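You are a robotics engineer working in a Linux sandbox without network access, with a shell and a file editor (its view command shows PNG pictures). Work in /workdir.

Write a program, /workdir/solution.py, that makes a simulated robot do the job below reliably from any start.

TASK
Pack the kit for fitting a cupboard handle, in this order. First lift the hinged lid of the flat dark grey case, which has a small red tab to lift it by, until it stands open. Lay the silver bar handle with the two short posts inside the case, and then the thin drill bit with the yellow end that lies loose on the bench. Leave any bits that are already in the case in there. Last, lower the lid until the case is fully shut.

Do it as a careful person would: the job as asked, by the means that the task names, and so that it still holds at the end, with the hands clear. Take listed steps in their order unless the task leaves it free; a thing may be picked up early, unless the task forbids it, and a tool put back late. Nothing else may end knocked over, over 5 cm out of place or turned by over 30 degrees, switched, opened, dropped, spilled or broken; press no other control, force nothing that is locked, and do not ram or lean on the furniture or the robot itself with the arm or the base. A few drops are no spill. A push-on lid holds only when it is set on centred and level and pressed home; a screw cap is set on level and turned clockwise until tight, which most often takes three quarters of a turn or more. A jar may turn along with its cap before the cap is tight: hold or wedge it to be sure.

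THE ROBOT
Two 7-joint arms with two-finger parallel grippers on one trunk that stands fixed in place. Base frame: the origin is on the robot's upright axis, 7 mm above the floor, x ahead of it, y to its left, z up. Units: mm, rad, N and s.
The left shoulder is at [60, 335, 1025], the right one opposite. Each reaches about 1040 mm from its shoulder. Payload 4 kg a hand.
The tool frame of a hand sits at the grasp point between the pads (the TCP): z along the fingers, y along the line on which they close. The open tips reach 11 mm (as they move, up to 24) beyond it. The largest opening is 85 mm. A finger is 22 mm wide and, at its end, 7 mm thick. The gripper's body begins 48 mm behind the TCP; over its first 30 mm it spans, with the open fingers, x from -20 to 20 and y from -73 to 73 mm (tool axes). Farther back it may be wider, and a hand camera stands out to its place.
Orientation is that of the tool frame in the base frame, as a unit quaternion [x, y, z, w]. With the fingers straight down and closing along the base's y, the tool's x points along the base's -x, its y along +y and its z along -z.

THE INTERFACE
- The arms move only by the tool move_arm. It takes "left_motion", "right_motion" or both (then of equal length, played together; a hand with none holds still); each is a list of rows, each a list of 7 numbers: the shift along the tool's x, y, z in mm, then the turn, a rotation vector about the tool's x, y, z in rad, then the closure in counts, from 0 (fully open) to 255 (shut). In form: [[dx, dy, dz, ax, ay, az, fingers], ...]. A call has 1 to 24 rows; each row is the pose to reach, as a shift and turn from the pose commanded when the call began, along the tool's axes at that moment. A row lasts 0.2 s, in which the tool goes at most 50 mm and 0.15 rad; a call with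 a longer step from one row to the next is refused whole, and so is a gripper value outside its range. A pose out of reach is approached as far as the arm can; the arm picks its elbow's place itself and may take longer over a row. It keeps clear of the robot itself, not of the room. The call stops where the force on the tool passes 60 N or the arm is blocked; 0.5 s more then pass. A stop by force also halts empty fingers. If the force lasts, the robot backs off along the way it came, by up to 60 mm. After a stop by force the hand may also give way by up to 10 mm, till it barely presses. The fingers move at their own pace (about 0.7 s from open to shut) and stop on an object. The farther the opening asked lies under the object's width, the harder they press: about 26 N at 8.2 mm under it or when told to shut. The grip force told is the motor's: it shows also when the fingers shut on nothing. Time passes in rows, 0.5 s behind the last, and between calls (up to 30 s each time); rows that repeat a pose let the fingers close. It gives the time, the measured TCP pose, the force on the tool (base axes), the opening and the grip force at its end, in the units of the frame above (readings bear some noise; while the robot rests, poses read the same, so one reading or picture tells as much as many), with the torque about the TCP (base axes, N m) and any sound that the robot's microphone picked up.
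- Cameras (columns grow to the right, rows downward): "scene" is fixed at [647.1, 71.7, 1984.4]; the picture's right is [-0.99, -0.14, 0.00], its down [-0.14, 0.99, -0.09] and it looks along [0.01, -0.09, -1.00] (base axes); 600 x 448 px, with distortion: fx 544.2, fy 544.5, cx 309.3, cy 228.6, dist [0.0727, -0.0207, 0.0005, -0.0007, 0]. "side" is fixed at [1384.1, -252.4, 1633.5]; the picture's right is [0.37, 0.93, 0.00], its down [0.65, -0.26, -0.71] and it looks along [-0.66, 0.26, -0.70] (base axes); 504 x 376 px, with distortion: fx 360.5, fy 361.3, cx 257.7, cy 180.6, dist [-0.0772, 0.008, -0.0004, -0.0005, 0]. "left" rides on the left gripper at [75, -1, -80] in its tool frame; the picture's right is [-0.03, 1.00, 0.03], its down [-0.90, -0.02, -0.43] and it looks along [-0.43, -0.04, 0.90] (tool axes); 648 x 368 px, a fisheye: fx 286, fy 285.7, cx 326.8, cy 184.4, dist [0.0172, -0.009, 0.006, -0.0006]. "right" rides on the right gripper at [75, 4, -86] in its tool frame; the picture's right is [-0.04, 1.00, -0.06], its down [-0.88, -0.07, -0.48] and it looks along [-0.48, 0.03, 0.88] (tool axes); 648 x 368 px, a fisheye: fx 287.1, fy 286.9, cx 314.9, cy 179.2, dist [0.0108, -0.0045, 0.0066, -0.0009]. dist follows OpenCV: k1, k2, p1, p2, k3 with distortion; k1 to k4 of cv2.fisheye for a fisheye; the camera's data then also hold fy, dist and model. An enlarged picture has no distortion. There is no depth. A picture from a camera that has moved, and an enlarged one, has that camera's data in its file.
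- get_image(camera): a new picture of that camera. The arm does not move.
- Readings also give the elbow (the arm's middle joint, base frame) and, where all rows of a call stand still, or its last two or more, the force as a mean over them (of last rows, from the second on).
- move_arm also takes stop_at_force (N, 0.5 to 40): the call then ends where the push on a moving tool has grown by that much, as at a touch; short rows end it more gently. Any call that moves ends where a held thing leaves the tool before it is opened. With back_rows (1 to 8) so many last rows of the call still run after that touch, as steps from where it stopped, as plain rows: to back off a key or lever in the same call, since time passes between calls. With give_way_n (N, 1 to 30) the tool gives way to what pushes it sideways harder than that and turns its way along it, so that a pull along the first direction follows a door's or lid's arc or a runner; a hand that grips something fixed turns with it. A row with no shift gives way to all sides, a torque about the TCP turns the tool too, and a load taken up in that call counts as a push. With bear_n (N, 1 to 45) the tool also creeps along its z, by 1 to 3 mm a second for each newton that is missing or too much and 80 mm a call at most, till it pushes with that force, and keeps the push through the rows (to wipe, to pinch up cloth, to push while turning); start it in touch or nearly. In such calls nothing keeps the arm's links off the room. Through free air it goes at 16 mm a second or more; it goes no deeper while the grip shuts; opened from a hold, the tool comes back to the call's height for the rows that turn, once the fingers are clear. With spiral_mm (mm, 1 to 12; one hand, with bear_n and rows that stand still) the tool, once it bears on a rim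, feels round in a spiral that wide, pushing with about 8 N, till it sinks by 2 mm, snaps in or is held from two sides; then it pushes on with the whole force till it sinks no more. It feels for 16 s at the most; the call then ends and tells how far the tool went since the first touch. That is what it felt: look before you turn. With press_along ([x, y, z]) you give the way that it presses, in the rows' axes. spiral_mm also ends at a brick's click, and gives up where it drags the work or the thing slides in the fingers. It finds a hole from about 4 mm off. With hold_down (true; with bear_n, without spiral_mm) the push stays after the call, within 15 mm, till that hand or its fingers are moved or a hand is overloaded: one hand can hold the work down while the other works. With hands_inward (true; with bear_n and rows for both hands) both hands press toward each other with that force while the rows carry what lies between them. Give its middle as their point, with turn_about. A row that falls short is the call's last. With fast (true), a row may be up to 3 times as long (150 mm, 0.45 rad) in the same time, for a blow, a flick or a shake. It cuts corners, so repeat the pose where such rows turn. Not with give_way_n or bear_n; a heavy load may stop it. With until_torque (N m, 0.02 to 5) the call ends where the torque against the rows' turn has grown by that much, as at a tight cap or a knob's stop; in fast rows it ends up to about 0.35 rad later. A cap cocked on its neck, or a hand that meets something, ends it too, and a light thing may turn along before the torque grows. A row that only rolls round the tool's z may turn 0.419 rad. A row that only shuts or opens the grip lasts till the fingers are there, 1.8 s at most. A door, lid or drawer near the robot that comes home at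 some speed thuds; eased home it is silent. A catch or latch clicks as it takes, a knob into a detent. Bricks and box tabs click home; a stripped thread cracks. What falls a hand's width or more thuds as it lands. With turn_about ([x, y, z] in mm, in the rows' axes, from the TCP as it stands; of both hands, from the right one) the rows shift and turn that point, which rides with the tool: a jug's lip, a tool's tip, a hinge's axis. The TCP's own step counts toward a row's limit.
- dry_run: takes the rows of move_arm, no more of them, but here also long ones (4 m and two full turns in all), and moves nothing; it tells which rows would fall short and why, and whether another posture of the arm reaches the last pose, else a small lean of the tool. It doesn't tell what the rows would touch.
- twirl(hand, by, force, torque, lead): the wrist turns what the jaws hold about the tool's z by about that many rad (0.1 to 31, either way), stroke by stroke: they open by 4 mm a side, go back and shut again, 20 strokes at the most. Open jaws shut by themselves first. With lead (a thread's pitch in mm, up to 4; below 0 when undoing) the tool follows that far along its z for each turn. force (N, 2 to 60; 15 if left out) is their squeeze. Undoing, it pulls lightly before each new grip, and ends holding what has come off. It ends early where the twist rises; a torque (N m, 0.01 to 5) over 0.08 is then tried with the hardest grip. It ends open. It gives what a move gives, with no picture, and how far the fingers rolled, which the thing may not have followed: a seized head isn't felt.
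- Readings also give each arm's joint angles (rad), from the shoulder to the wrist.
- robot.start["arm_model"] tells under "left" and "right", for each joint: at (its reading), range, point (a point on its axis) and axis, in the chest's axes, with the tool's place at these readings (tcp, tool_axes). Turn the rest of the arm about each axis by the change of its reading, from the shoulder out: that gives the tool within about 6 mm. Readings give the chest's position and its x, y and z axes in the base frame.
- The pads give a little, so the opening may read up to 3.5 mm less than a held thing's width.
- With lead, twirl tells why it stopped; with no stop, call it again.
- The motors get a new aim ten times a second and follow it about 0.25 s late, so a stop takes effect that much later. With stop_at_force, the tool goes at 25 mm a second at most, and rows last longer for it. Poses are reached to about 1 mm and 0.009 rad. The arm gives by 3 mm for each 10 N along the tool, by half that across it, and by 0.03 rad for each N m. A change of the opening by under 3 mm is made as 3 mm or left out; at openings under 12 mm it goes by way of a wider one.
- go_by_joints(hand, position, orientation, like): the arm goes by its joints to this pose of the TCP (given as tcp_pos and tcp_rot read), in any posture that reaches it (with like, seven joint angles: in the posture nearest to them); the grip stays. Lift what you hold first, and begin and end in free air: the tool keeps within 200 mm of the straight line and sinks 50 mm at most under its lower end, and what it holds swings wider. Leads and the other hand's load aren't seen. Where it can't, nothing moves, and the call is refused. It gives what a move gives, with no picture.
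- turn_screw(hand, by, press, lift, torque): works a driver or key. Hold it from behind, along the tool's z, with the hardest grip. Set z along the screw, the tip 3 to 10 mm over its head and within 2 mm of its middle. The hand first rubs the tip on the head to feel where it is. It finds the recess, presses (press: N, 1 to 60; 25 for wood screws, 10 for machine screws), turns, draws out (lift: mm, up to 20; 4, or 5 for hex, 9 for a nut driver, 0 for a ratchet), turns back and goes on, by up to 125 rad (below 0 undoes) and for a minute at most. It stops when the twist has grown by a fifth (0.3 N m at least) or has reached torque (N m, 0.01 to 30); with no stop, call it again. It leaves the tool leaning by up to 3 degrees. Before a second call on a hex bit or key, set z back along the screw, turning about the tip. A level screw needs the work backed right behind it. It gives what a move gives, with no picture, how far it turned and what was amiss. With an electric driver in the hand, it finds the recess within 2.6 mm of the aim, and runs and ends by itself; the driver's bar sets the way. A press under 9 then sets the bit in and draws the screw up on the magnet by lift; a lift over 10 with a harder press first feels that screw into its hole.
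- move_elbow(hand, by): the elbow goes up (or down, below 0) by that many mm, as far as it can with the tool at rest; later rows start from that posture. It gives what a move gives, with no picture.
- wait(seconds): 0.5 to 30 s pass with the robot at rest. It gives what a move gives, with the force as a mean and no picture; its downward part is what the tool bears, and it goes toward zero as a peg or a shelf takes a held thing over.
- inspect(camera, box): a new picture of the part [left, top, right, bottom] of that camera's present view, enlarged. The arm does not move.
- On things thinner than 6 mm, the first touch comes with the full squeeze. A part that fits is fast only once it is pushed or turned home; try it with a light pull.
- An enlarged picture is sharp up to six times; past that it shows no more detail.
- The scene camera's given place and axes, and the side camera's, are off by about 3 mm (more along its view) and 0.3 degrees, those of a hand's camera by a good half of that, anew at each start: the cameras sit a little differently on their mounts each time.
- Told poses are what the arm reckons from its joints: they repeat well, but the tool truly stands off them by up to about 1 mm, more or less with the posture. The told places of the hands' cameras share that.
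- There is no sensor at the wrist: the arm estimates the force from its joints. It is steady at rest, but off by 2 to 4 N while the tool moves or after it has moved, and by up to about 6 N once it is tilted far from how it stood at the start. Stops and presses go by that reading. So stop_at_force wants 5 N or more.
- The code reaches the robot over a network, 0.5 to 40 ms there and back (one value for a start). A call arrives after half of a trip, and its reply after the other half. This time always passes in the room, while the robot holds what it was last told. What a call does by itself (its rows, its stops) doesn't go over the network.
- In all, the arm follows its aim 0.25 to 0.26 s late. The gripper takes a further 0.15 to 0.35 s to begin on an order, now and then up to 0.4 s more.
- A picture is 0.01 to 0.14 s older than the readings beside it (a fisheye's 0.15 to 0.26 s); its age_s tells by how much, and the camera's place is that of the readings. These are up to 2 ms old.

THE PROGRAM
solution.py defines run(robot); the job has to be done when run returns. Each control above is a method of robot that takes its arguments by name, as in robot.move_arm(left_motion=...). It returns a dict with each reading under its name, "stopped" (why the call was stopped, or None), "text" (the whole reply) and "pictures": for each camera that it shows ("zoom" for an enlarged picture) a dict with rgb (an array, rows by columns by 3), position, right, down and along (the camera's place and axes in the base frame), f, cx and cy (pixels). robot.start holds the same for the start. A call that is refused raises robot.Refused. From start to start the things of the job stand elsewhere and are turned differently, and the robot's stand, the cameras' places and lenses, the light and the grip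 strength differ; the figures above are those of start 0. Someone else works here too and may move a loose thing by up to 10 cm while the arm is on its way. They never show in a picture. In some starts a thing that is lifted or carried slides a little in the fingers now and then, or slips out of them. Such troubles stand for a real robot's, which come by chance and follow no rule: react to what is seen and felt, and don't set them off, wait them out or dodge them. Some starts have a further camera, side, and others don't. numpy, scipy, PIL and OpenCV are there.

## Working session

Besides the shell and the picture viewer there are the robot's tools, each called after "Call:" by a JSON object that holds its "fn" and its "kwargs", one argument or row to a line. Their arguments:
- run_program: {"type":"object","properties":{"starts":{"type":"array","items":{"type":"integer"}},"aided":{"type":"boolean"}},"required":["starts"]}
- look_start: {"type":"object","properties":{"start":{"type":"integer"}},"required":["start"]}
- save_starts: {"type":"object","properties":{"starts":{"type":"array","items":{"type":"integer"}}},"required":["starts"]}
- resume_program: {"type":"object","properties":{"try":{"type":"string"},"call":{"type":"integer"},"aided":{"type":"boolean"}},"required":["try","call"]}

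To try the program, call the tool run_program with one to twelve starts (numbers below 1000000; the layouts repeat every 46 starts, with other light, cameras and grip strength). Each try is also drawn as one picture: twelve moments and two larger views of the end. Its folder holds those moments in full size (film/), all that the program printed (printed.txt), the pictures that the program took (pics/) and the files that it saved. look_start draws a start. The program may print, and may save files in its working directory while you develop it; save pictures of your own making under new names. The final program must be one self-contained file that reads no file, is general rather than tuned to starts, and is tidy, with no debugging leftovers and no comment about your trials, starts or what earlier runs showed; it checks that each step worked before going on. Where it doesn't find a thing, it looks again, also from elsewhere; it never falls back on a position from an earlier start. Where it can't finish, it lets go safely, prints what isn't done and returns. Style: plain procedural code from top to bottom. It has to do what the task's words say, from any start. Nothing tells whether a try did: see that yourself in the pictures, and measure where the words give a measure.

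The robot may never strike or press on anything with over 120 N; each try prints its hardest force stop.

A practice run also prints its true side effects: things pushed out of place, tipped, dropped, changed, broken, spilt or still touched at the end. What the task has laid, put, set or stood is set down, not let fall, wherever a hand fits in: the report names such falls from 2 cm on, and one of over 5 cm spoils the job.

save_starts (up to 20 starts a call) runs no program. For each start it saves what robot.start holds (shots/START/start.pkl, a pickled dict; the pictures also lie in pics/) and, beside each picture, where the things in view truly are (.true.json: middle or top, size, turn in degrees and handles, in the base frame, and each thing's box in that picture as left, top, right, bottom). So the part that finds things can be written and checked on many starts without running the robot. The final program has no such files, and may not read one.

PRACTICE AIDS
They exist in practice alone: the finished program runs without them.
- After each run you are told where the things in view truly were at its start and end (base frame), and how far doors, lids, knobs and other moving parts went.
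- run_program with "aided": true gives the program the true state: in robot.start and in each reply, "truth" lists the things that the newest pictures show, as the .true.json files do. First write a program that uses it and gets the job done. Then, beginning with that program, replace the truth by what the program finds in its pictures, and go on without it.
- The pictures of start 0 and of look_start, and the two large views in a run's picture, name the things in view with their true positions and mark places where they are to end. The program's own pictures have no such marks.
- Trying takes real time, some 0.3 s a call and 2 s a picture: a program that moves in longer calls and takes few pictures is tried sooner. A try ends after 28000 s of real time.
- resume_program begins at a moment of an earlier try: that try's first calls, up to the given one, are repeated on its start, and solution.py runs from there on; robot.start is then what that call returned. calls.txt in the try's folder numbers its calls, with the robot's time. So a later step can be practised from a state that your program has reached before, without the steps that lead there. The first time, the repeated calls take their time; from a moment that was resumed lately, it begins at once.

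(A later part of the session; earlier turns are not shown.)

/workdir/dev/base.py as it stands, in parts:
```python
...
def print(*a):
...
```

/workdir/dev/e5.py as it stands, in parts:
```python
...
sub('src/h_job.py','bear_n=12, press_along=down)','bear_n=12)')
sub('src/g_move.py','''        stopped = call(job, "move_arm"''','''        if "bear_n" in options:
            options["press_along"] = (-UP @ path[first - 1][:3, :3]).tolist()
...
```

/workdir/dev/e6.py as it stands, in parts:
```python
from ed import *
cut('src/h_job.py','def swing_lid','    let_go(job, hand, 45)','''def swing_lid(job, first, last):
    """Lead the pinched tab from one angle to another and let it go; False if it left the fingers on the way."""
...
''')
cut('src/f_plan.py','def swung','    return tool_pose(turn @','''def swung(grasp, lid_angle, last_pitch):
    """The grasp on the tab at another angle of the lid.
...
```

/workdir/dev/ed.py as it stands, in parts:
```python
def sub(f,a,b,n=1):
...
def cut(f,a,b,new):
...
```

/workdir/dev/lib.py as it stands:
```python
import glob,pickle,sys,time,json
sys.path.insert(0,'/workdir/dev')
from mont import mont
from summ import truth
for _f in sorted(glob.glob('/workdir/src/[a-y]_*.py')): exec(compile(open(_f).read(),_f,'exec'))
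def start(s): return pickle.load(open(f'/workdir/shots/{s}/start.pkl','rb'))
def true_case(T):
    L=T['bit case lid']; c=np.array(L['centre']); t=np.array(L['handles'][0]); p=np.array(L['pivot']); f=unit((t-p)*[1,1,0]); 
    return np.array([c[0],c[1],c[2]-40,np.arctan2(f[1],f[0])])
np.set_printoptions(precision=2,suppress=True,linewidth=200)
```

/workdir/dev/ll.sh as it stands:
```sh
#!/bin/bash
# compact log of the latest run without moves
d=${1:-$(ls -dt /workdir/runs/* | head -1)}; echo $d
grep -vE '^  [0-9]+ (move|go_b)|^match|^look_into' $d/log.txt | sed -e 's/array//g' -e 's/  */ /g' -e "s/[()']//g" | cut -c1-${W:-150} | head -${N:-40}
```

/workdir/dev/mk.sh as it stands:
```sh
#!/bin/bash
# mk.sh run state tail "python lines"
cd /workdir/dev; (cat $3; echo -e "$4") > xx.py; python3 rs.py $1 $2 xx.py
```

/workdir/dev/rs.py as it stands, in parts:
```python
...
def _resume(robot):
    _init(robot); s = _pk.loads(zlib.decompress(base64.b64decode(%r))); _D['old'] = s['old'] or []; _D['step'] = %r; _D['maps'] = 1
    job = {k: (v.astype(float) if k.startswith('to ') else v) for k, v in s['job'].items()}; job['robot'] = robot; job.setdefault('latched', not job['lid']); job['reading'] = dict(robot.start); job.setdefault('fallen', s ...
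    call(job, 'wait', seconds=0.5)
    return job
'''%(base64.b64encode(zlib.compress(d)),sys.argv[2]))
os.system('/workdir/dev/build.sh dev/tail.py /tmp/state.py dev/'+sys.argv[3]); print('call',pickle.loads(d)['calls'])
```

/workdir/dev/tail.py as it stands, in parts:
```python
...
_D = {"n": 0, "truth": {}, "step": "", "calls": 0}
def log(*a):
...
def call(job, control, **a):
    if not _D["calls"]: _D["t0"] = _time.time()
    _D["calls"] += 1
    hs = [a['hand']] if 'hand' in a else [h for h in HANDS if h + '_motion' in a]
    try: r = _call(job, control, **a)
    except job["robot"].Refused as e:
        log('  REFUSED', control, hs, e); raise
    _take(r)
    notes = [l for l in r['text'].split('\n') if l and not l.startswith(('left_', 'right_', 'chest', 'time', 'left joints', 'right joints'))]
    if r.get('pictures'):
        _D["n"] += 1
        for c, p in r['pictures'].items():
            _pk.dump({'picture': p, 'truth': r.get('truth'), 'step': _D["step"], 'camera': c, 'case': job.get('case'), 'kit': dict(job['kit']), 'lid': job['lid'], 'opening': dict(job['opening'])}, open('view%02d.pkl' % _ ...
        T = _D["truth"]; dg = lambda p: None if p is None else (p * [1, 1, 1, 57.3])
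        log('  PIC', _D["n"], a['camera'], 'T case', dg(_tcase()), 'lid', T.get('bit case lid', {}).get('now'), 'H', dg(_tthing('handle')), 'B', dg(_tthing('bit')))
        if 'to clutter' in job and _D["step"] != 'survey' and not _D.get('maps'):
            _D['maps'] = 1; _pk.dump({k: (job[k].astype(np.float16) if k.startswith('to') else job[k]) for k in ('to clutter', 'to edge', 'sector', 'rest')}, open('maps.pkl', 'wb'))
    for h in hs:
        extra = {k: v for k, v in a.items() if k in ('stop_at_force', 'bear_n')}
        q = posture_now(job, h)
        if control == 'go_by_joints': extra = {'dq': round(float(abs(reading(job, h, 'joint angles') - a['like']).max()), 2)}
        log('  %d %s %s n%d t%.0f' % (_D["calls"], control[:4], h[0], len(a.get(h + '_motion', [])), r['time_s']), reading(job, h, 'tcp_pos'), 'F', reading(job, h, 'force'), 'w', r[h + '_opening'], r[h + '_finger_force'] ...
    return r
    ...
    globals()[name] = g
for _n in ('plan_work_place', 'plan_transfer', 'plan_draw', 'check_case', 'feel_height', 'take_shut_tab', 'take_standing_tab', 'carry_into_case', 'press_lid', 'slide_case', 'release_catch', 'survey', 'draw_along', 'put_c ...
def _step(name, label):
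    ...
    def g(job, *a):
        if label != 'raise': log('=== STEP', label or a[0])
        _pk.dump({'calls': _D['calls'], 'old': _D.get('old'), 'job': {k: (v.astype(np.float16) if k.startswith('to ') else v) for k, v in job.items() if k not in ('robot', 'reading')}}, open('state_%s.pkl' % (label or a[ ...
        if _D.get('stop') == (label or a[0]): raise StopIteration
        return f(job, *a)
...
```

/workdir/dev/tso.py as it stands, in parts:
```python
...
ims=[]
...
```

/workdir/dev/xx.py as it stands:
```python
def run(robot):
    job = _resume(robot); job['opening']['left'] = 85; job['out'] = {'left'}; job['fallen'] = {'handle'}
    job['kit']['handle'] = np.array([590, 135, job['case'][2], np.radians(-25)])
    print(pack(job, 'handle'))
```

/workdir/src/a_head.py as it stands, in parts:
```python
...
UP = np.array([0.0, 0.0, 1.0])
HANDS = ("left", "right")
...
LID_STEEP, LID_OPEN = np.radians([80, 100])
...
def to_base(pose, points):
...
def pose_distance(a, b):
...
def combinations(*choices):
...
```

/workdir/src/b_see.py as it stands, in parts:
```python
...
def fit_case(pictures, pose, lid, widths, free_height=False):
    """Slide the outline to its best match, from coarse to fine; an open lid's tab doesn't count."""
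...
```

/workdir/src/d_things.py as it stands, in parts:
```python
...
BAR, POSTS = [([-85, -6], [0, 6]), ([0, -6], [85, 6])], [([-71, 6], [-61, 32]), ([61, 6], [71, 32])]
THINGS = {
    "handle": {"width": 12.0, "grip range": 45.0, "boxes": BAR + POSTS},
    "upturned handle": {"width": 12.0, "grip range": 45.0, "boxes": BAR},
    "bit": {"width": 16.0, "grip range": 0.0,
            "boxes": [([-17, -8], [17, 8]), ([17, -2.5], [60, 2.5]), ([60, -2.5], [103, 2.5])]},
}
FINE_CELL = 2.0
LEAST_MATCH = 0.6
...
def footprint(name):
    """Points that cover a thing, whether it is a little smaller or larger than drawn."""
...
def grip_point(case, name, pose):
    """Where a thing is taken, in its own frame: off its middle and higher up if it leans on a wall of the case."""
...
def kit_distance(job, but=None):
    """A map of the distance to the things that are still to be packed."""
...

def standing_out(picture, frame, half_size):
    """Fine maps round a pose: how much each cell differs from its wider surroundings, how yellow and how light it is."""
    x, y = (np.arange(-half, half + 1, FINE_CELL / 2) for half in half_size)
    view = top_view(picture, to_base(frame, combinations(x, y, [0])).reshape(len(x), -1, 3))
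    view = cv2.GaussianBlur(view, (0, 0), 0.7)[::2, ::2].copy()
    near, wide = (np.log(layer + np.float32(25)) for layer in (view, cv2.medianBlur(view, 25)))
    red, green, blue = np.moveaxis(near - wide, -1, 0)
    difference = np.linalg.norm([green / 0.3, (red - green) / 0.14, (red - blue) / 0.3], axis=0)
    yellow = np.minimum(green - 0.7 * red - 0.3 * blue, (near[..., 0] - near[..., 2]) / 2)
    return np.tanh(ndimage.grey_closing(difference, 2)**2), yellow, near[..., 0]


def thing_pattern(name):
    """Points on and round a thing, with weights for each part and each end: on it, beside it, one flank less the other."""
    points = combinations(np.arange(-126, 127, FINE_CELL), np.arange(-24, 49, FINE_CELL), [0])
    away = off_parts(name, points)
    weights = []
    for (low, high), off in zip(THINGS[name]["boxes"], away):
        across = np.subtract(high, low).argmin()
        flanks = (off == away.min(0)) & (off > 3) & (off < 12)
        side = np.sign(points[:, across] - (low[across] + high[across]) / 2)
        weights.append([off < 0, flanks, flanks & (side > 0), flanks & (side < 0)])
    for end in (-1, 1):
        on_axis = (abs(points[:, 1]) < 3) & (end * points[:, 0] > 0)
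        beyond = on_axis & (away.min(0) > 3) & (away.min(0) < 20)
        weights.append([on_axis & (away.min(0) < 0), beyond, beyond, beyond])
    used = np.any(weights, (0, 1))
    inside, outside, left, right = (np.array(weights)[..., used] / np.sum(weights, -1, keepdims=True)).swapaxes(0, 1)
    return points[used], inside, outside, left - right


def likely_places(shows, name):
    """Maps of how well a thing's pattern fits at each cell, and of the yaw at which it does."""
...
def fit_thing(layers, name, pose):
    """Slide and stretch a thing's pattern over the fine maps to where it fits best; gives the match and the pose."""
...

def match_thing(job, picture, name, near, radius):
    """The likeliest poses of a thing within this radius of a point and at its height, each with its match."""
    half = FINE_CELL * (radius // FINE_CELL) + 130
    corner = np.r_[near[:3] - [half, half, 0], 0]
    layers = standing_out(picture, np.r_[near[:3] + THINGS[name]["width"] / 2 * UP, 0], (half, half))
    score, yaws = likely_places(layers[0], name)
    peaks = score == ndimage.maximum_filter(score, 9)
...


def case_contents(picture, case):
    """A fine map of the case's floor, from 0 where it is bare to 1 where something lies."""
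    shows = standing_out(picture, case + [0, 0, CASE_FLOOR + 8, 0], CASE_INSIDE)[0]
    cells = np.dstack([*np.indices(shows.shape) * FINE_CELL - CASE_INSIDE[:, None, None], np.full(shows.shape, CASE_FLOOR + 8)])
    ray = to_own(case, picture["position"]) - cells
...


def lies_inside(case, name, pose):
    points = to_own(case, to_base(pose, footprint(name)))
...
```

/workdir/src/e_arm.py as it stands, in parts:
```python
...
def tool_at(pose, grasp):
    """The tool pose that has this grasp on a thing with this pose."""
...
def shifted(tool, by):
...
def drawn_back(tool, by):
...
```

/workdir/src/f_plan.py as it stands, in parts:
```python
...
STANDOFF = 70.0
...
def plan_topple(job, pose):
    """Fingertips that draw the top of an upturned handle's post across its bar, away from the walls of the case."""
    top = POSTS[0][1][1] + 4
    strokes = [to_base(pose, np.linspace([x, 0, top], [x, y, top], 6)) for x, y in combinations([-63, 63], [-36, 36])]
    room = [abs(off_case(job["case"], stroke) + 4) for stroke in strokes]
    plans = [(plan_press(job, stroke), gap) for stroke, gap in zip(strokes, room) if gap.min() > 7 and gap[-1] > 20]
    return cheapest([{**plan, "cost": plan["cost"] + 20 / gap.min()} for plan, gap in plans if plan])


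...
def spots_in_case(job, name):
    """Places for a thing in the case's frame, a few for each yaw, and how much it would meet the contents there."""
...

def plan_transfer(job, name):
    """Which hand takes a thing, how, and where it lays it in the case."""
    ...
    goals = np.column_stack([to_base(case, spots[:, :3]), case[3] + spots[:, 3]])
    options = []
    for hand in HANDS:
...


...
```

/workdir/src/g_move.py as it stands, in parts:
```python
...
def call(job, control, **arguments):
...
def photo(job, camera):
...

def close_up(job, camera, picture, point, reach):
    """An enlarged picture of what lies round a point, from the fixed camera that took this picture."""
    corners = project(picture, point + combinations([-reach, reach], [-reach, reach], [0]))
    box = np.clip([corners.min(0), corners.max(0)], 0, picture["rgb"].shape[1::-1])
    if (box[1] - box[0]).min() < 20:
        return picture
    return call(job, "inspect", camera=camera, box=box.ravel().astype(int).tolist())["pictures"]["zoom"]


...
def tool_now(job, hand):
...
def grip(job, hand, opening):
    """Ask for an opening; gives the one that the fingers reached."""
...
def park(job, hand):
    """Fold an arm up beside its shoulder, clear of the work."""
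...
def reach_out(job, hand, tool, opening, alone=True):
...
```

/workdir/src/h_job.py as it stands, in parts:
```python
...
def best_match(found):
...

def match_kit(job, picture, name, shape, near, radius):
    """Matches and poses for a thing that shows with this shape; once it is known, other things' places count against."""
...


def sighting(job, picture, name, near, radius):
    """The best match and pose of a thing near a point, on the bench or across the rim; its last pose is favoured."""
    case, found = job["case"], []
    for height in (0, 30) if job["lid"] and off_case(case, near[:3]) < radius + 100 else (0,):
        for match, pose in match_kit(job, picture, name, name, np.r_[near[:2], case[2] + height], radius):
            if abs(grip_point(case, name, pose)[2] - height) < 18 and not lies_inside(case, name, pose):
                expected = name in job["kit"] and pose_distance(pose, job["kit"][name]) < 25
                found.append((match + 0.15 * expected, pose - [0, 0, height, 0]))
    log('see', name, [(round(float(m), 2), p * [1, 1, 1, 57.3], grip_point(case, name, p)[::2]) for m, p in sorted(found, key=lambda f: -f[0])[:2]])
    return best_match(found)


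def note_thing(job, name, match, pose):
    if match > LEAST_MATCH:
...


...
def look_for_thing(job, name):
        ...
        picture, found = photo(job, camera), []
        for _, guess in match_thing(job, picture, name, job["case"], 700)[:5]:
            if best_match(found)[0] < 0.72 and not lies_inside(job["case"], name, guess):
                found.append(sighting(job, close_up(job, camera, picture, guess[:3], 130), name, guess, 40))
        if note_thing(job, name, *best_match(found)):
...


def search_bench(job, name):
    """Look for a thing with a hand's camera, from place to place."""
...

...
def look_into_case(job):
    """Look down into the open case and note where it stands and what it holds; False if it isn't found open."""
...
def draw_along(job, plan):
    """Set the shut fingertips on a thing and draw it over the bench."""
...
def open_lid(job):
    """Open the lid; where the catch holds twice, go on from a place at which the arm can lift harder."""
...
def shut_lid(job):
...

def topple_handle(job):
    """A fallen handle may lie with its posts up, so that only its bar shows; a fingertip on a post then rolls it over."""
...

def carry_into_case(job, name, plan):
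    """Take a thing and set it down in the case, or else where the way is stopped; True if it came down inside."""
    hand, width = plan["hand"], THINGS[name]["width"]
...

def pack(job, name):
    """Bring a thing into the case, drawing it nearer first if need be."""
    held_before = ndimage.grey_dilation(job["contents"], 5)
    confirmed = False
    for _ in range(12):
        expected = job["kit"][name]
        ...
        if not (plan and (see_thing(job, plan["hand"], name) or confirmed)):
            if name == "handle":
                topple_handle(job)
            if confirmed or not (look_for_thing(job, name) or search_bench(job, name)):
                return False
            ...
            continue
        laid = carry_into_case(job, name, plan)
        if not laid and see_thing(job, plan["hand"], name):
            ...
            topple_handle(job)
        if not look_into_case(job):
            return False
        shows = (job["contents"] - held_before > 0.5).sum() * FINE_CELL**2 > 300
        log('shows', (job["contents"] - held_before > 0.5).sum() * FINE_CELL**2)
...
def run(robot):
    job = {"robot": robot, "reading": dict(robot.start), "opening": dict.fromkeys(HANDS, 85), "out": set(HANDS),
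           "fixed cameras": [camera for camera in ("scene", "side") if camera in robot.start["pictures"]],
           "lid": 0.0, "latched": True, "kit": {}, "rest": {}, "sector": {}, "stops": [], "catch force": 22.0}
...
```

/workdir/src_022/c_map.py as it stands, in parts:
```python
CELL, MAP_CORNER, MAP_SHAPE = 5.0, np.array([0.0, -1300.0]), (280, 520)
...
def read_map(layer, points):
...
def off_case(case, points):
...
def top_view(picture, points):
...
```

Call:
{"fn": "resume_program", "kwargs": {
  "try": "035_start39",
  "call": 76,
  "aided": true
}}

```text
start 39: the program ran to its end; ended at 246 s after 37 calls; force stops 0; side effects: bit case was pushed out of place; picture: runs/041_start39/film.png
truly, at the start (base frame, mm): bit case lid middle [540.0, 408.0, 890.0], turned to -0.0 degrees (shut 0.0, open 100.0); bar handle middle [770.0, 84.0, 856.0], turned -87.0 degrees; bit case top [540.0, 410.0, 854.0], turned -16.0 degrees; drill bit middle [565.0, -158.0, 858.0], turned 4.0 degrees; bit case middle [540.0, 410.0, 868.0], turned -16.0 degrees
truly, at the end (base frame, mm): bit case lid middle [544.0, 332.0, 976.0], turned to 99.5 degrees (shut 0.0, open 100.0); bar handle middle [527.0, 207.0, 860.0], turned 177.0 degrees; bit case top [541.0, 242.0, 854.0], turned -2.0 degrees; drill bit middle [565.0, -158.0, 858.0], turned 4.0 degrees; drill bit middle [551.0, 226.0, 861.0], turned 1.0 degrees; bit case middle [541.0, 242.0, 868.0], turned -2.0 degrees; drill bit middle [532.0, 259.0, 861.0], turned -2.0 degrees; drill bit middle [553.0, 293.0, 861.0], turned -2.0 degrees
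truly, parts that move: bit case lid turns from 0 (shut) to 100 (open) degrees: -0 at the start, -0 to 99.5 on the way, 99.5 at the end
True
```

```bash
cd /workdir; N=90 W=130 dev/ll.sh | grep -v PIC
```

```text
/workdir/runs/041_start39
=== STEP handle
plan_transfer [handle] {cost: 2.27, hand: left, grasp: [0.0, 0.0, -1.0], way: [529.6, 194.6, 901.7, -2.8]} 0.6s
see handle [0.27, [534.5, 193.8, 849.7, 110.1], [-25., 36.], 0.14, [656.5, 210.9, 849.7, 273.9], [40., 36.]]
see upturned 0.5025893099901892 0.8622085673199218 [594.1 93.1 849.7 2.7]
draw_along [] -> True case [540.1 245.2 849.7 -92.8] real 55
see upturned 0.8767966313513643 0.850564626775457 [595.5 93.4 849.7 2.8]
see handle [1.03, [594.9, 93.6, 849.7, 160.9], [0., 0.], 0.21, [570.8, 103.1, 849.7, 167.1], [0., 0.]]
plan_transfer [handle] {cost: 4.78, hand: left, grasp: [0.17, 0.14, -0.98], way: [529.6, 194.6, 901.7, -2.8]} 0.6s
see handle [0.91, [592.8, 100.5, 849.7, 161.5], [0., 0.], 0.17, [572.2, 108.7, 849.7, 165.4], [0., 0.]]
laid 0.6360785124519452 [ 0.7 -0.1 1.9]
carry_into_case [handle] -> True case [540.1 245.2 849.7 -92.8] real 166
shows 3112.0
```

```bash
cd /workdir/dev; cat > x3.py <<'E'
# emulated slips where the carries pass these distances from the case
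_move = move
def move(job, hand, tools, step=25.0, **o):
    if len(tools) == 24 and not o and _D.get('slip') and job['opening'][hand] == 0 and job['lid']:
        want = _D['slip'].pop(0)
        tips = tools[:, :3, 3] + 24 * tools[:, :3, 2]
        fine = np.linspace(0, 23, 231); off = np.interp(fine, np.arange(24), off_case(job['case'], tips))
        t = fine[np.argmax(off < want)]; k = int(t)
        _move(job, hand, [*tools[:k + 1], shifted(tools[k], (t - k) * (tools[k + 1] - tools[k])[:3, 3])], step)
        grip(job, hand, 30); _move(job, hand, [shifted(tool_now(job, hand), 15 * UP)]); grip(job, hand, 0); log('NOTE emulated', want)
        return False
    return _move(job, hand, tools, step, **o)
def run(robot):
    job = _resume(robot); _D['slip'] = WANT
    ok = pack(job, NAME)
    print(ok, ok or shut_lid(job) and open_lid(job) and pack(job, NAME))
E
sed -i "s/'H', dg(_tthing('handle')), 'B'/'H', dg(_tthing('handle')), T.get('bar handle', {}).get('foot_top_z'), 'B'/" tail.py
./mk.sh 034_start39 handle x3.py "WANT=[5,-4,-12]; NAME='handle'"
```

```text
1663 solution.py
call 61
```

Call:
{"fn": "resume_program", "kwargs": {
  "try": "034_start39",
  "call": 61,
  "aided": true
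}}

```text
start 39: the program ran to its end; ended at 198 s after 35 calls; force stops 0; side effects: bit case was pushed out of place; picture: runs/042_start39/film.png
truly, at the start (base frame, mm): bit case lid middle [540.0, 408.0, 890.0], turned to -0.0 degrees (shut 0.0, open 100.0); bar handle middle [770.0, 84.0, 856.0], turned -87.0 degrees; bit case top [540.0, 410.0, 854.0], turned -16.0 degrees; drill bit middle [565.0, -158.0, 858.0], turned 4.0 degrees; bit case middle [540.0, 410.0, 868.0], turned -16.0 degrees
truly, at the end (base frame, mm): bit case lid middle [544.0, 332.0, 976.0], turned to 99.5 degrees (shut 0.0, open 100.0); bar handle middle [609.0, 170.0, 878.0], turned -41.0 degrees; bit case top [541.0, 242.0, 854.0], turned -2.0 degrees; drill bit middle [565.0, -158.0, 858.0], turned 4.0 degrees; drill bit middle [532.0, 259.0, 861.0], turned -2.0 degrees; drill bit middle [553.0, 293.0, 861.0], turned -2.0 degrees; drill bit middle [551.0, 224.0, 861.0], turned -2.0 degrees; bit case middle [541.0, 242.0, 868.0], turned -2.0 degrees; screw box middle [-56.0, 628.0, 1237.0], turned 4.0 degrees
truly, parts that move: bit case lid turns from 0 (shut) to 100 (open) degrees: -0 at the start, -0 to 99.5 on the way, 99.5 at the end
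True True
```

```bash
cd /workdir; sed -i "s/-e 's\/array\/\/g'/-e 's\/array\/\/g' -e 's\/T case .* H \/H \/' -e 's\/ case \\\\[.*real.*\/\/'/" dev/ll.sh; N=90 W=130 dev/ll.sh
```

```text
/workdir/runs/042_start39
=== STEP handle
plan_transfer [handle] {cost: 4.38, hand: left, grasp: [0.17, 0.14, -0.98], way: [529.6, 194.6, 901.7, 357.2]} 0.6s
 PIC 1 left H [759. 83.4 850. -87. ] [850.0, 863.0] B [ 522.1 -161. 850. 4. ]
see handle [1.02, [755.9, 85. , 849.7, 272.7], [0., 0.], 0.27, [815.5, 153.2, 849.7, 14.3], [0., 0.]]
NOTE emulated 5
laid 63.33607851245188 [ 3.1 0. -0.8]
carry_into_case [handle] -> False
 PIC 2 left H [601.8 161.7 852. -41. ] [852.0, 905.0] B [ 522.1 -161. 850. 4. ]
see handle [0.37, [537.9, 229.7, 849.7, 148.4], [0., 0.], 0.34, [551.6, 212.9, 849.7, 143.6], [-45., 36.]]
 PIC 3 scene H [601.8 161.7 852. -41. ] [852.0, 905.0] B [ 522.1 -161. 850. 4. ]
 PIC 4 scene H [601.8 161.7 852. -41. ] [852.0, 905.0] B [ 522.1 -161. 850. 4. ]
see upturned 0.3680291227231745 0.5822196041363122 [600.5 164.8 849.7 2.4]
 PIC 5 right H [601.8 161.7 852. -41. ] [852.0, 905.0] B [ 522.1 -161. 850. 4. ]
shows 868.0
 PIC 6 scene H [601.8 161.7 852. -41. ] [852.0, 905.0] B [ 522.1 -161. 850. 4. ]
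 PIC 7 scene H [601.8 161.7 852. -41. ] [852.0, 905.0] B [ 522.1 -161. 850. 4. ]
see handle [0.38, [578.7, 191.6, 849.7, 148. ], [-45., 36.], 0.29, [575. , 161.4, 849.7, 174.5], [ 0., 36.]]
 PIC 8 scene H [601.8 161.7 852. -41. ] [852.0, 905.0] B [ 522.1 -161. 850. 4. ]
see handle [0.24, [418.1, 229.4, 849.7, 267.2], [45., 36.], 0.24, [408.3, 229. , 849.7, 267.4], [0., 0.]]
 PIC 9 scene H [601.8 161.7 852. -41. ] [852.0, 905.0] B [ 522.1 -161. 850. 4. ]
see handle [0.3, [500.7, 219.1, 849.7, 71.4], [-45., 36.], 0.26, [515.6, 219.2, 849.7, 282.2], [45., 36.]]
 PIC 10 scene H [601.8 161.7 852. -41. ] [852.0, 905.0] B [ 522.1 -161. 850. 4. ]
see handle [0.14, [ 570.3, -167.5, 849.7, 7.1], [0., 0.], 0.14, [ 567.3, -167.8, 849.7, 4.8], [0., 0.]]
 PIC 11 scene H [601.8 161.7 852. -41. ] [852.0, 905.0] B [ 522.1 -161. 850. 4. ]
see handle [0.14, [ 571.1, -167.5, 849.7, 7.4], [0., 0.], 0.13, [ 569.8, -167.5, 849.7, 5.1], [0., 0.]]
 PIC 12 side H [601.8 161.7 852. -41. ] [852.0, 905.0] B [ 522.1 -161. 850. 4. ]
 PIC 13 side H [601.8 161.7 852. -41. ] [852.0, 905.0] B [ 522.1 -161. 850. 4. ]
see handle [0.45, [762.4, 578.3, 849.7, 63.8], [0., 0.], 0.03, [735.5, 589.5, 849.7, 245.2], [0., 0.]]
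 PIC 14 side H [601.8 161.7 852. -41. ] [852.0, 905.0] B [ 522.1 -161. 850. 4. ]
see handle [0.43, [398.3, 329.5, 849.7, 114.4], [-35., 36.], 0.4, [410.6, 289.2, 849.7, 103.5], [-10., 36.]]
 PIC 15 side H [601.8 161.7 852. -41. ] [852.0, 905.0] B [ 522.1 -161. 850. 4. ]
see handle [0.43, [398. , 331.6, 849.7, 114.9], [-35., 36.]]
 PIC 16 side H [601.8 161.7 852. -41. ] [852.0, 905.0] B [ 522.1 -161. 850. 4. ]
see handle [0.22, [1028.8, 106. , 849.7, 336.7], [0., 0.], -0.02, [1019.1, 77.9, 849.7, 63. ], [0., 0.]]
```

```bash
cd /workdir/dev; python3 vw.py 042_start39 2 5 4 7
```

```text
(no output)
```

View /workdir/dev/m0.png

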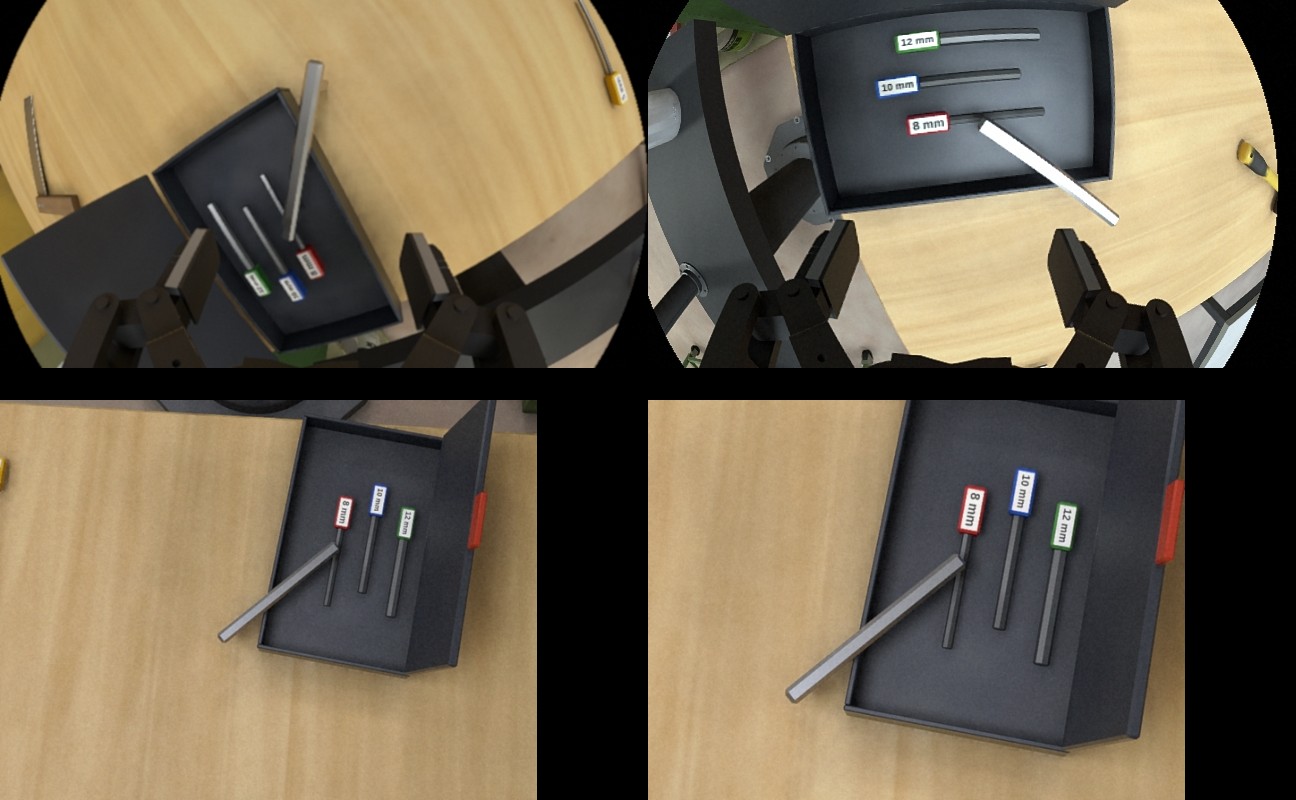

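```bash
cd /workdir/dev; cat > tc.py <<'E'
from lib import *
import lib
from PIL import Image
d='/workdir/runs/'+sys.argv[1]; job=pickle.load(open(glob.glob(d+'/state_*.pkl')[0],'rb'))['job']; ims=[]
for n in sys.argv[2:]:
    v=pickle.load(open(d+'/view%02d.pkl'%int(n),'rb')); job['case']=v['case']; job['kit']=v['kit']; near=v['kit']['handle']
    t=[t for t in v['truth'] if t['name']=='bar handle']; print(n,v['camera'],t and list(t[0].values())[1:])
    for h in (0,30):
        R=match_kit(job,v['picture'],'handle','upturned handle',near+[0,0,h,0],130)
        print('  ',h,*['%.2f %s %d'%(m,np.round(p[[0,1,3]]*[1,1,57.3]),np.ptp(off_case(job['case'],to_base(p,footprint('upturned handle'))))) for m,p in R[:4]])
    ims.append(standing_out(v['picture'],np.r_[near[:3]+[0,0,36],0],(170,170))[0])
Image.fromarray((np.kron(np.hstack(ims),np.ones((2,2)))*255).astype(np.uint8)).save('m0.png')
E
python3 tc.py 042_start39 2 5 4 7
```

```text
2 left [[609.0, 170.0, 878.0], [158.0, 35.0, 13.0], -41.0, 97, [852.0, 905.0]]
   0 0.48 [606. 178. 141.] 117 0.42 [531. 262. 177.] 41 0.41 [663. 207.  92.] 62 0.40 [536. 225. 178.] 29
   30 0.49 [550. 243. 177.] 49 0.45 [546. 211. 177.] 20 0.42 [583. 273. 178.] 59 0.37 [580. 209.  -3.] 54
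5 right [[609.0, 170.0, 878.0], [158.0, 35.0, 13.0], -41.0, 97, [852.0, 905.0]]
   0 0.52 [534. 261.  -0.] 40 0.51 [539. 225.  -2.] 28 0.44 [675. 236.  89.] 25 0.31 [641. 137. 143.] 124
   30 0.70 [608. 172. 138.] 125 0.33 [657. 239.  89.] 32 0.29 [657. 196.  97.] 85 0.28 [658. 194.  97.] 88
4 zoom [[609.0, 170.0, 878.0], [158.0, 35.0, 13.0], -41.0, 97, [852.0, 905.0]]
   0 0.58 [600. 165. 137.] 126 0.52 [531. 252.  -1.] 49 0.46 [538. 217.  -1.] 21 0.22 [537. 160.   4.] 33
   30 0.58 [606. 167. 137.] 127 0.50 [542. 251.  -1.] 41 0.44 [544. 218.  -1.] 26 0.39 [477. 163.   3.] 37
7 zoom [[609.0, 170.0, 878.0], [158.0, 35.0, 13.0], -41.0, 97, [852.0, 905.0]]
   0 0.60 [601. 165. 137.] 128 0.54 [532. 253.  -1.] 46 0.49 [540. 218.  -1.] 23 0.38 [492. 161.   3.] 31
   30 0.60 [606. 167. 137.] 128 0.54 [538. 252.  -2.] 40 0.53 [542. 252.  -2.] 38 0.48 [542. 219.  -2.] 26
```

View /workdir/dev/m0.png

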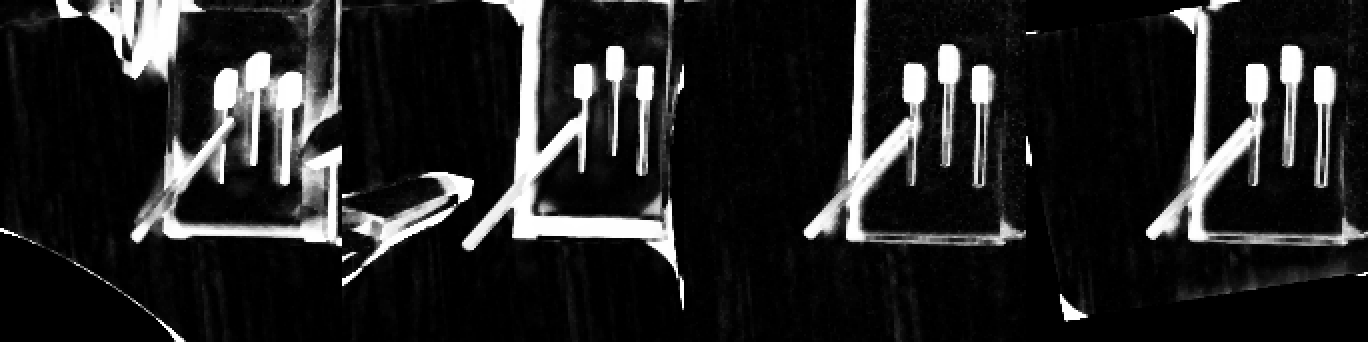

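```bash
cd /workdir/dev; python3 - <<'E'
from ed import *
sub('src/d_things.py','"upturned handle": {"width": 12.0, "grip range": 45.0, "boxes": BAR},','"bar": {"width": 12.0, "boxes": BAR},')
sub('src/d_things.py','"handle": {"width": 12.0, "grip range": 45.0,','"handle": {"width": 12.0, "grip range": 45.0, "body": "bar",')
sub('src/d_things.py','"bit": {"width": 16.0, "grip range": 0.0,','"bit": {"width": 16.0, "grip range": 0.0, "body": "bit",')
cut('src/d_things.py','def standing_out(','def thing_pattern(','''def standing_out(pictures, frame, half_size):
    """Fine maps round a pose in the first picture: how much each cell stands out, how yellow and how light it is.

    To stand out, a cell has to differ from its wider surroundings and from any further, earlier pictures.
    """
    x, y = (np.arange(-half, half + 1, FINE_CELL / 2) for half in half_size)
    points = to_base(frame, combinations(x, y, [0])).reshape(len(x), -1, 3)
    view, *earlier = (cv2.GaussianBlur(top_view(picture, points), (0, 0), 0.7)[::2, ::2].copy() for picture in pictures)
    near, *backdrops = (np.log(layer + np.float32(25)) for layer in (view, cv2.medianBlur(view, 25), *earlier))
    red, green, blue = np.moveaxis(near - backdrops, -1, 0)
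    difference = np.linalg.norm([green / 0.3, (red - green) / 0.14, (red - blue) / 0.3], axis=0).min(0)
    yellow = np.minimum((green - 0.7 * red - 0.3 * blue)[0], (near[..., 0] - near[..., 2]) / 2)
    return np.tanh(ndimage.grey_closing(difference, 2)**2), yellow, near[..., 0]


''')
cut('src/d_things.py','def match_thing(','def case_contents(','''def match_thing(job, pictures, name, near, radius, shape=None):
    """The likeliest poses of a thing, or of this part of it, within a radius of a point, each with its match.

    Once the thing has been found, the places of the other things count against a match.
    """
    shape, half = shape or name, FINE_CELL * (radius // FINE_CELL) + 130
    corner = np.r_[near[:3] - [half, half, 0], 0]
    layers = standing_out(pictures, np.r_[near[:3] + THINGS[shape]["width"] / 2 * UP, 0], (half, half))
    score, yaws = likely_places(layers[0], shape)
    peaks = score == ndimage.maximum_filter(score, 9)
    poses = np.column_stack([np.argwhere(peaks) * FINE_CELL, 0 * yaws[peaks], yaws[peaks]])[np.argsort(-score[peaks])]
    wanted = (np.linalg.norm(poses[:, :2] - half, axis=1) < radius) & (read_map(job["to edge"], poses + corner) > 0)
    taken = (np.minimum(job["to clutter"], kit_distance(job, but=name)) <= CELL) & (name in job["kit"])
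    found = []
    for guess in poses[wanted][:4 + radius // 60]:
        match, pose = fit_thing(layers, shape, guess)
        found.append((match - 0.3 * read_map(taken, to_base(pose + corner, footprint(shape))).mean(), pose + corner))
    return sorted(found, key=lambda entry: -entry[0])


''')
sub('src/d_things.py','standing_out(picture, case +','standing_out([picture], case +')
cut('src/h_job.py','def match_kit(','def note_thing(','''def sighting(job, picture, name, near, radius):
    """The best match and pose of a thing on the bench near a point; its last pose is favoured."""
    found = [(match + 0.15 * (name in job["kit"] and pose_distance(pose, job["kit"][name]) < 25), pose)
             for match, pose in match_thing(job, [picture], name, near, radius) if lies_outside(job["case"], name, pose)]
    log('see', name, [(round(float(m), 2), p * [1, 1, 1, 57.3]) for m, p in sorted(found, key=lambda f: -f[0])[:2]])
    return best_match(found)


''')
sub('src/h_job.py','''match_thing(job, picture, name, job["case"], 700)[:5]:
            if best_match(found)[0] < 0.72 and not lies_inside(job["case"], name, guess):''','''match_thing(job, [picture], name, job["case"], 700):
            if len(found) < 5 and best_match(found)[0] < 0.72 and lies_outside(job["case"], name, guess):''')
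cut('src/d_things.py','def lies_inside(',None,'''def lies_outside(case, name, pose):
    return np.percentile(off_case(case, to_base(pose, footprint(name))), 25) > 0

''')
cut('src/h_job.py','def topple_handle(','def carry_into_case(','')
sub('src/h_job.py','''def carry_into_case(job, name, plan):
    """Take a thing and set it down in the case, or else where the way is stopped; True if it came down inside."""''','''def carry(job, name, plan):
    """Take a thing and set it down at the end of its way, or else where that is stopped; True if it came down there."""''')
sub('src/h_job.py','def pack(job, name):','''def right_fallen(job, name, earlier, aside):
    """Lift a thing aside that has fallen across the rim, and roll the handle over if only its bar shows from above."""
    for _ in range(5):
        case, last = job["case"], job["kit"][name]
        pictures = [clear_view(job, last[:3], 190), *earlier]
        (whole, _), (body, pose) = (best_match(match_thing(job, pictures, name, last, 120, shape))
                                    for shape in (name, THINGS[name]["body"]))
        log('see fallen %.2f %.2f' % (whole, body), pose * [1, 1, 1, 57.3], job["scene error"], grip_point(case, name, pose))
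        if body < LEAST_MATCH:
            return
        ray = pictures[0]["position"] - pose[:3]
        pose = job["kit"][name] = pose + job["scene error"]
        if grip_point(case, name, pose)[2]:
            pose[:2] += ray[:2] / ray[2] * grip_point(case, name, pose)[2]
            plan = plan_transfer(job, name, aside)
            if not (plan and reach_out(job, plan["hand"], drawn_back(tool_at(pose, plan["grasp"]), STANDOFF), 85)):
                return
            if carry(job, name, plan):
                earlier = []
        else:
            plan = body > whole + 0.15 and plan_topple(job, pose)
            if not (plan and draw_along(job, plan)):
                return


def pack(job, name):''')
sub('src/h_job.py','''            if name == "handle":
                topple_handle(job)
''','')
cut('src/h_job.py','        laid = carry_into_case(','        if not look_into_case(job):','''        laid = carry(job, name, plan)
        if not laid:
            right_fallen(job, name, [view_before], expected)
''')
sub('src/h_job.py','''    confirmed = False
    for _ in range(12):''','''    view_before = clear_view(job, job["case"][:3], 190)
    job["scene error"] = (job["case"] - fit_case([view_before], job["case"], LID_OPEN, (8, 4, 1.5))) * [1, 1, 0, 0]
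    confirmed = False
    for _ in range(12):''')
sub('src/h_job.py','def search_bench(','''def clear_view(job, point, reach):
    """An enlarged picture from above, with the arms out of the way."""
    for hand in HANDS:
        park(job, hand)
    return close_up(job, "scene", point, reach)


def search_bench(''')
cut('src/g_move.py','def close_up(','    corners = ','''def close_up(job, camera, point, reach):
    """An enlarged picture from a fixed camera of what lies round a point."""
    picture = job["robot"].start["pictures"][camera]
''')
sub('src/g_move.py','''< 20:
        return picture''','''< 20:
        return photo(job, camera)''')
sub('src/g_move.py','job["robot"].start["pictures"][camera]','job["fixed cameras"][camera]')
sub('src/h_job.py','close_up(job, camera, picture, guess[:3], 130)','close_up(job, camera, guess[:3], 130)')
sub('src/h_job.py','''"fixed cameras": [camera for camera in ("scene", "side") if camera in robot.start["pictures"]],''','''"fixed cameras": {camera: robot.start["pictures"][camera] for camera in ("scene", "side")
                             if camera in robot.start["pictures"]},''')
sub('src/f_plan.py','np.linspace([x, 0, top], [x, y, top], 6)) for x, y in combinations([-63, 63], [-36, 36])','np.linspace([x, y / 8, top], [x, y, top], 6)) for x, y in combinations([-63, 63], [-38, 38])')
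sub('src/f_plan.py','gap.min() > 7 and gap[-1] > 20]','gap.min() > 12]')
cut('src/f_plan.py','def plan_transfer(','    options = []','''def plan_transfer(job, name, aside=None):
    """Which hand takes a thing, how, and where it lays it: in the case, or else at this place on the bench."""
    pose, case = job["kit"][name], job["case"]
    spots, spot_cost = spots_in_case(job, name)
    goals = np.column_stack([to_base(case, spots[:, :3]), case[3] + spots[:, 3]])
    if aside is not None:
        goals, spot_cost = aside + np.outer([0, np.pi], [0, 0, 0, 1]), np.array([0, 2])
''')
sub('dev/tail.py',"'carry_into_case'","'carry'")
sub('dev/rs.py',"    call(job, 'wait', seconds=0.5)\n","    call(job, 'wait', seconds=0.5)\n    job['fixed cameras'] = {c: robot.get_image(camera=c)['pictures'][c] for c in job['fixed cameras']}\n")
sub('dev/tail.py',"(v.astype(np.float16) if k.startswith('to ') else v)","(v.astype(np.float16) if k.startswith('to ') else list(v) if k == 'fixed cameras' else v)")
E
./mk.sh 034_start39 handle x3.py "WANT=[5,-4,-12]; NAME='handle'"
```

```text
1681 solution.py
call 61
```

Call:
{"fn": "resume_program", "kwargs": {
  "try": "034_start39",
  "call": 61,
  "aided": true
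}}

```text
start 39: the program ran to its end; ended at 351 s after 105 calls; force stops 0; side effects: bit case was pushed out of place; picture: runs/043_start39/film.png
truly, at the start (base frame, mm): bit case lid middle [540.0, 408.0, 890.0], turned to -0.0 degrees (shut 0.0, open 100.0); bar handle middle [770.0, 84.0, 856.0], turned -87.0 degrees; bit case top [540.0, 410.0, 854.0], turned -16.0 degrees; drill bit middle [565.0, -158.0, 858.0], turned 4.0 degrees; bit case middle [540.0, 410.0, 868.0], turned -16.0 degrees
truly, at the end (base frame, mm): bit case lid middle [544.0, 331.0, 976.0], turned to 99.6 degrees (shut 0.0, open 100.0); bar handle middle [542.0, 202.0, 860.0], turned -2.0 degrees; bit case top [541.0, 240.0, 854.0], turned -2.0 degrees; drill bit middle [565.0, -158.0, 858.0], turned 4.0 degrees; drill bit middle [551.0, 233.0, 861.0], turned 18.0 degrees; bit case middle [541.0, 240.0, 868.0], turned -2.0 degrees; drill bit middle [532.0, 257.0, 861.0], turned -2.0 degrees; drill bit middle [553.0, 291.0, 861.0], turned -2.0 degrees
truly, parts that move: bit case lid turns from 0 (shut) to 100 (open) degrees: -0 at the start, -0 to 99.6 on the way, 99.6 at the end
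True True
```

```bash
cd /workdir; N=90 W=130 dev/ll.sh | sed 's/ B \[.*//' | uniq -f3; tail -3 runs/043*/printed.txt
```

```text
/workdir/runs/043_start39
 PIC 1 scene H [759. 83.4 850. -87. ] [850.0, 863.0]
plan_transfer [handle] {cost: 4.38, hand: left, grasp: [0.17, 0.14, -0.98], way: [529.6, 194.6, 901.7, 357.2]} 0.6s
 PIC 2 left H [759. 83.4 850. -87. ] [850.0, 863.0]
see handle [1.02, [755.4, 84.6, 849.7, 272.4], 0.34, [755.5, 61.7, 849.7, 277.4]]
NOTE emulated 5
laid 62.9360785124519 [ 1.4 -0.7 0.9]
carry [handle] -> False
 PIC 3 scene H [601.9 160.6 852. -40. ] [852.0, 905.0]
see fallen 0.32 0.62 [602.3 163.9 849.7 137.7] [ 1.5 12.3 0. -0. ] [ 0. 0. 36.]
plan_transfer [handle] {cost: 2.57, hand: left, grasp: [0.17, 0.14, -0.98], way: [756.4, 76.4, 901.7, 273. ]} 0.6s
NOTE emulated -4
laid 63.33607851245188 [ 0. -0.1 -1.1]
carry [handle] -> False
 PIC 4 scene H [621.1 167.4 853. -46. ] [853.0, 903.0]
see fallen 0.37 0.77 [623.4 168.6 849.7 132.5] [ 1.5 12.3 0. -0. ] [ 0. 0. 36.]
plan_transfer [handle] {cost: 3.16, hand: left, grasp: [-0.64, 0.0, -0.77], way: [756.4, 76.4, 901.7, 93. ]} 0.6s
NOTE emulated -12
laid 63.4442696585927 [ 2.1 -2.7 0.3]
carry [handle] -> False
 PIC 5 scene H [631. 164.5 852. -47. ] [852.0, 904.0]
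see fallen 0.31 0.73 [630. 170.2 849.7 131. ] [ 1.5 12.3 0. -0. ] [-5. 0. 36.]
plan_transfer [handle] {cost: 3.06, hand: left, grasp: [-0.64, 0.0, -0.77], way: [756.4, 76.4, 901.7, 93. ]} 0.6s
laid -15.555730341407298 [ 0.2 -2.4 0.1]
carry [handle] -> True
 PIC 6 scene H [746. 65.4 850. -87. ] [850.0, 885.0]
see fallen 0.39 0.90 [753.9 58. 849.7 93.7] [ 1.5 12.3 0. -0. ] [0. 0. 0.]
draw_along [] -> True
 PIC 7 scene H [736. 64.2 850. -86. ] [850.0, 863.0]
see fallen 0.86 0.80 [733.9 57.3 849.7 94.5] [ 1.5 12.3 0. -0. ] [0. 0. 0.]
 PIC 8 right H [736. 64.2 850. -86. ] [850.0, 863.0]
shows 284.0
 PIC 9 scene H [736. 64.2 850. -86. ] [850.0, 863.0]
see handle [0.86, [733.8, 57.6, 849.7, 274.3], 0.18, [731.1, 82.6, 849.7, 268.7]]
plan_transfer [handle] {cost: 4.12, hand: left, grasp: [0.17, 0.14, -0.98], way: [538.4, 192. , 901.7, 357.8]} 0.6s
 PIC 11 left H [736. 64.2 850. -86. ] [850.0, 863.0]
see handle [0.96, [733.4, 66.6, 849.7, 273.9], 0.42, [731.3, 79.1, 849.7, 270.5]]
laid 2.1360785124519452 [0.9 0.2 1.5]
carry [handle] -> True
 PIC 12 left H [541.6 191. 854. -2. ] [854.0, 867.0]
shows 3372.0
True True
```

```bash
cd /workdir/dev; python3 - <<'E'
from ed import *
sub('src/d_things.py','yellow, near[..., 0]\n','yellow, (near - sum(backdrops[1:]))[..., 0]\n')
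sub('src/d_things.py','"body": "bar",','"least area": 900, "body": "bar",')
sub('src/d_things.py','"body": "bit",','"least area": 300, "body": "bit",')
sub('src/h_job.py','FINE_CELL**2 > 300','FINE_CELL**2 > THINGS[name]["least area"]')
cut('src/h_job.py','def right_fallen(','def pack(','''def right_fallen(job, name, view_before, aside):
    """Lift a thing aside that has fallen across the rim, and roll the handle over if only its bar shows from above.

    False if it is seen to stay so.
    """
    case, earlier = job["case"], [view_before]
    camera_error = (case - fit_case(earlier, case, LID_OPEN, (8, 4, 1.5))) * [1, 1, 0, 0]
    for _ in range(6):
        last = job["kit"][name]
        pictures = [clear_view(job, last[:3]), *earlier]
        (whole, _), (body, pose) = (best_match(match_thing(job, pictures, name, last, 120, shape))
                                    for shape in (name, THINGS[name]["body"]))
        log('see fallen %.2f %.2f' % (whole, body), pose * [1, 1, 1, 57.3], camera_error, grip_point(case, name, pose + camera_error))
        if body < LEAST_MATCH - 0.1:
            return True
        pose = job["kit"][name] = pose + camera_error
        raised = grip_point(case, name, pose)[2]
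        if raised:
            ray = view_before["position"] - pose[:3]
            pose[:2] += raised * ray[:2] / ray[2]
            plan = plan_transfer(job, name, aside)
            if plan and reach_out(job, plan["hand"], drawn_back(tool_at(pose, plan["grasp"]), STANDOFF), 85):
                earlier = [] if carry(job, name, plan) else earlier
        else:
            plan = body > whole + 0.15 and plan_topple(job, pose)
            if not (plan and draw_along(job, plan)):
                return True
    return False


''')
cut('src/h_job.py','    view_before = clear_view(','    confirmed = False','    view_before = clear_view(job, job["case"][:3])\n')
sub('src/h_job.py','''        if not laid:
            right_fallen(job, name, [view_before], expected)
        if not look_into_case(job):''','''        if not ((laid or right_fallen(job, name, view_before, expected)) and look_into_case(job)):''')
sub('src/h_job.py','def clear_view(job, point, reach):','def clear_view(job, point):')
sub('src/h_job.py','close_up(job, "scene", point, reach)','close_up(job, "scene", point, 200)')
sub('dev/x3.py',"and job['lid']:","and job['lid'] and off_case(job['case'], tools[-1, :3, 3]) < 0:")
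E
cat > le.sh <<'E'
cd /workdir; d=$(ls -dt runs/* | head -1); N=200 W=120 dev/ll.sh | sed -e "${1:-s/ B \[.*//}" | grep -vE '^(plan_transfer .*cost|carry|laid 6|===|/work)' | awk '/PIC/{k=$0; sub(/ *PIC [0-9]+ [a-z]+/,"",k); if(k==p)next; p=k} {print}' | cut -c1-100; tail -3 $d/printed.txt
E
chmod +x le.sh; ./mk.sh 034_start29 handle x3.py "WANT=[25,12,2,-5,-14]; NAME='handle'"
```

```text
1683 solution.py
call 61
```

Call:
{"fn": "resume_program", "kwargs": {
  "try": "034_start29",
  "call": 61,
  "aided": true
}}

```text
start 29: the program ran to its end; ended at 742 s after 286 calls; force stops 0; side effects: bit case tipped; bit case was pushed out of place; bit was pushed out of place; bit was pushed out of place; picture: runs/044_start29/film.png
truly, at the start (base frame, mm): bit case lid middle [664.0, 275.0, 893.0], turned to -0.0 degrees (shut 0.0, open 100.0); bar handle middle [797.0, 23.0, 859.0], turned -16.0 degrees; bit case top [666.0, 275.0, 857.0], turned -69.0 degrees; drill bit middle [593.0, -16.0, 861.0], turned 135.0 degrees; bit case middle [666.0, 275.0, 871.0], turned -69.0 degrees
truly, at the end (base frame, mm): bit case lid middle [539.0, 478.0, 857.0], turned to 91.3 degrees (shut 0.0, open 100.0); bar handle middle [646.0, 128.0, 859.0], turned 165.0 degrees; bit case top [538.0, 354.0, 933.0], turned 0.0 degrees; drill bit middle [593.0, -16.0, 861.0], turned 135.0 degrees; bit case middle [538.0, 368.0, 933.0], turned 0.0 degrees; drill bit middle [531.0, 363.0, 880.0], turned -3.0 degrees; drill bit middle [551.0, 363.0, 865.0], turned -2.0 degrees; drill bit middle [572.0, 418.0, 868.0], turned -25.0 degrees
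truly, parts that move: bit case lid turns from 0 (shut) to 100 (open) degrees: -0 at the start, -0 to 99.1 on the way, 91.3 at the end
False False
```

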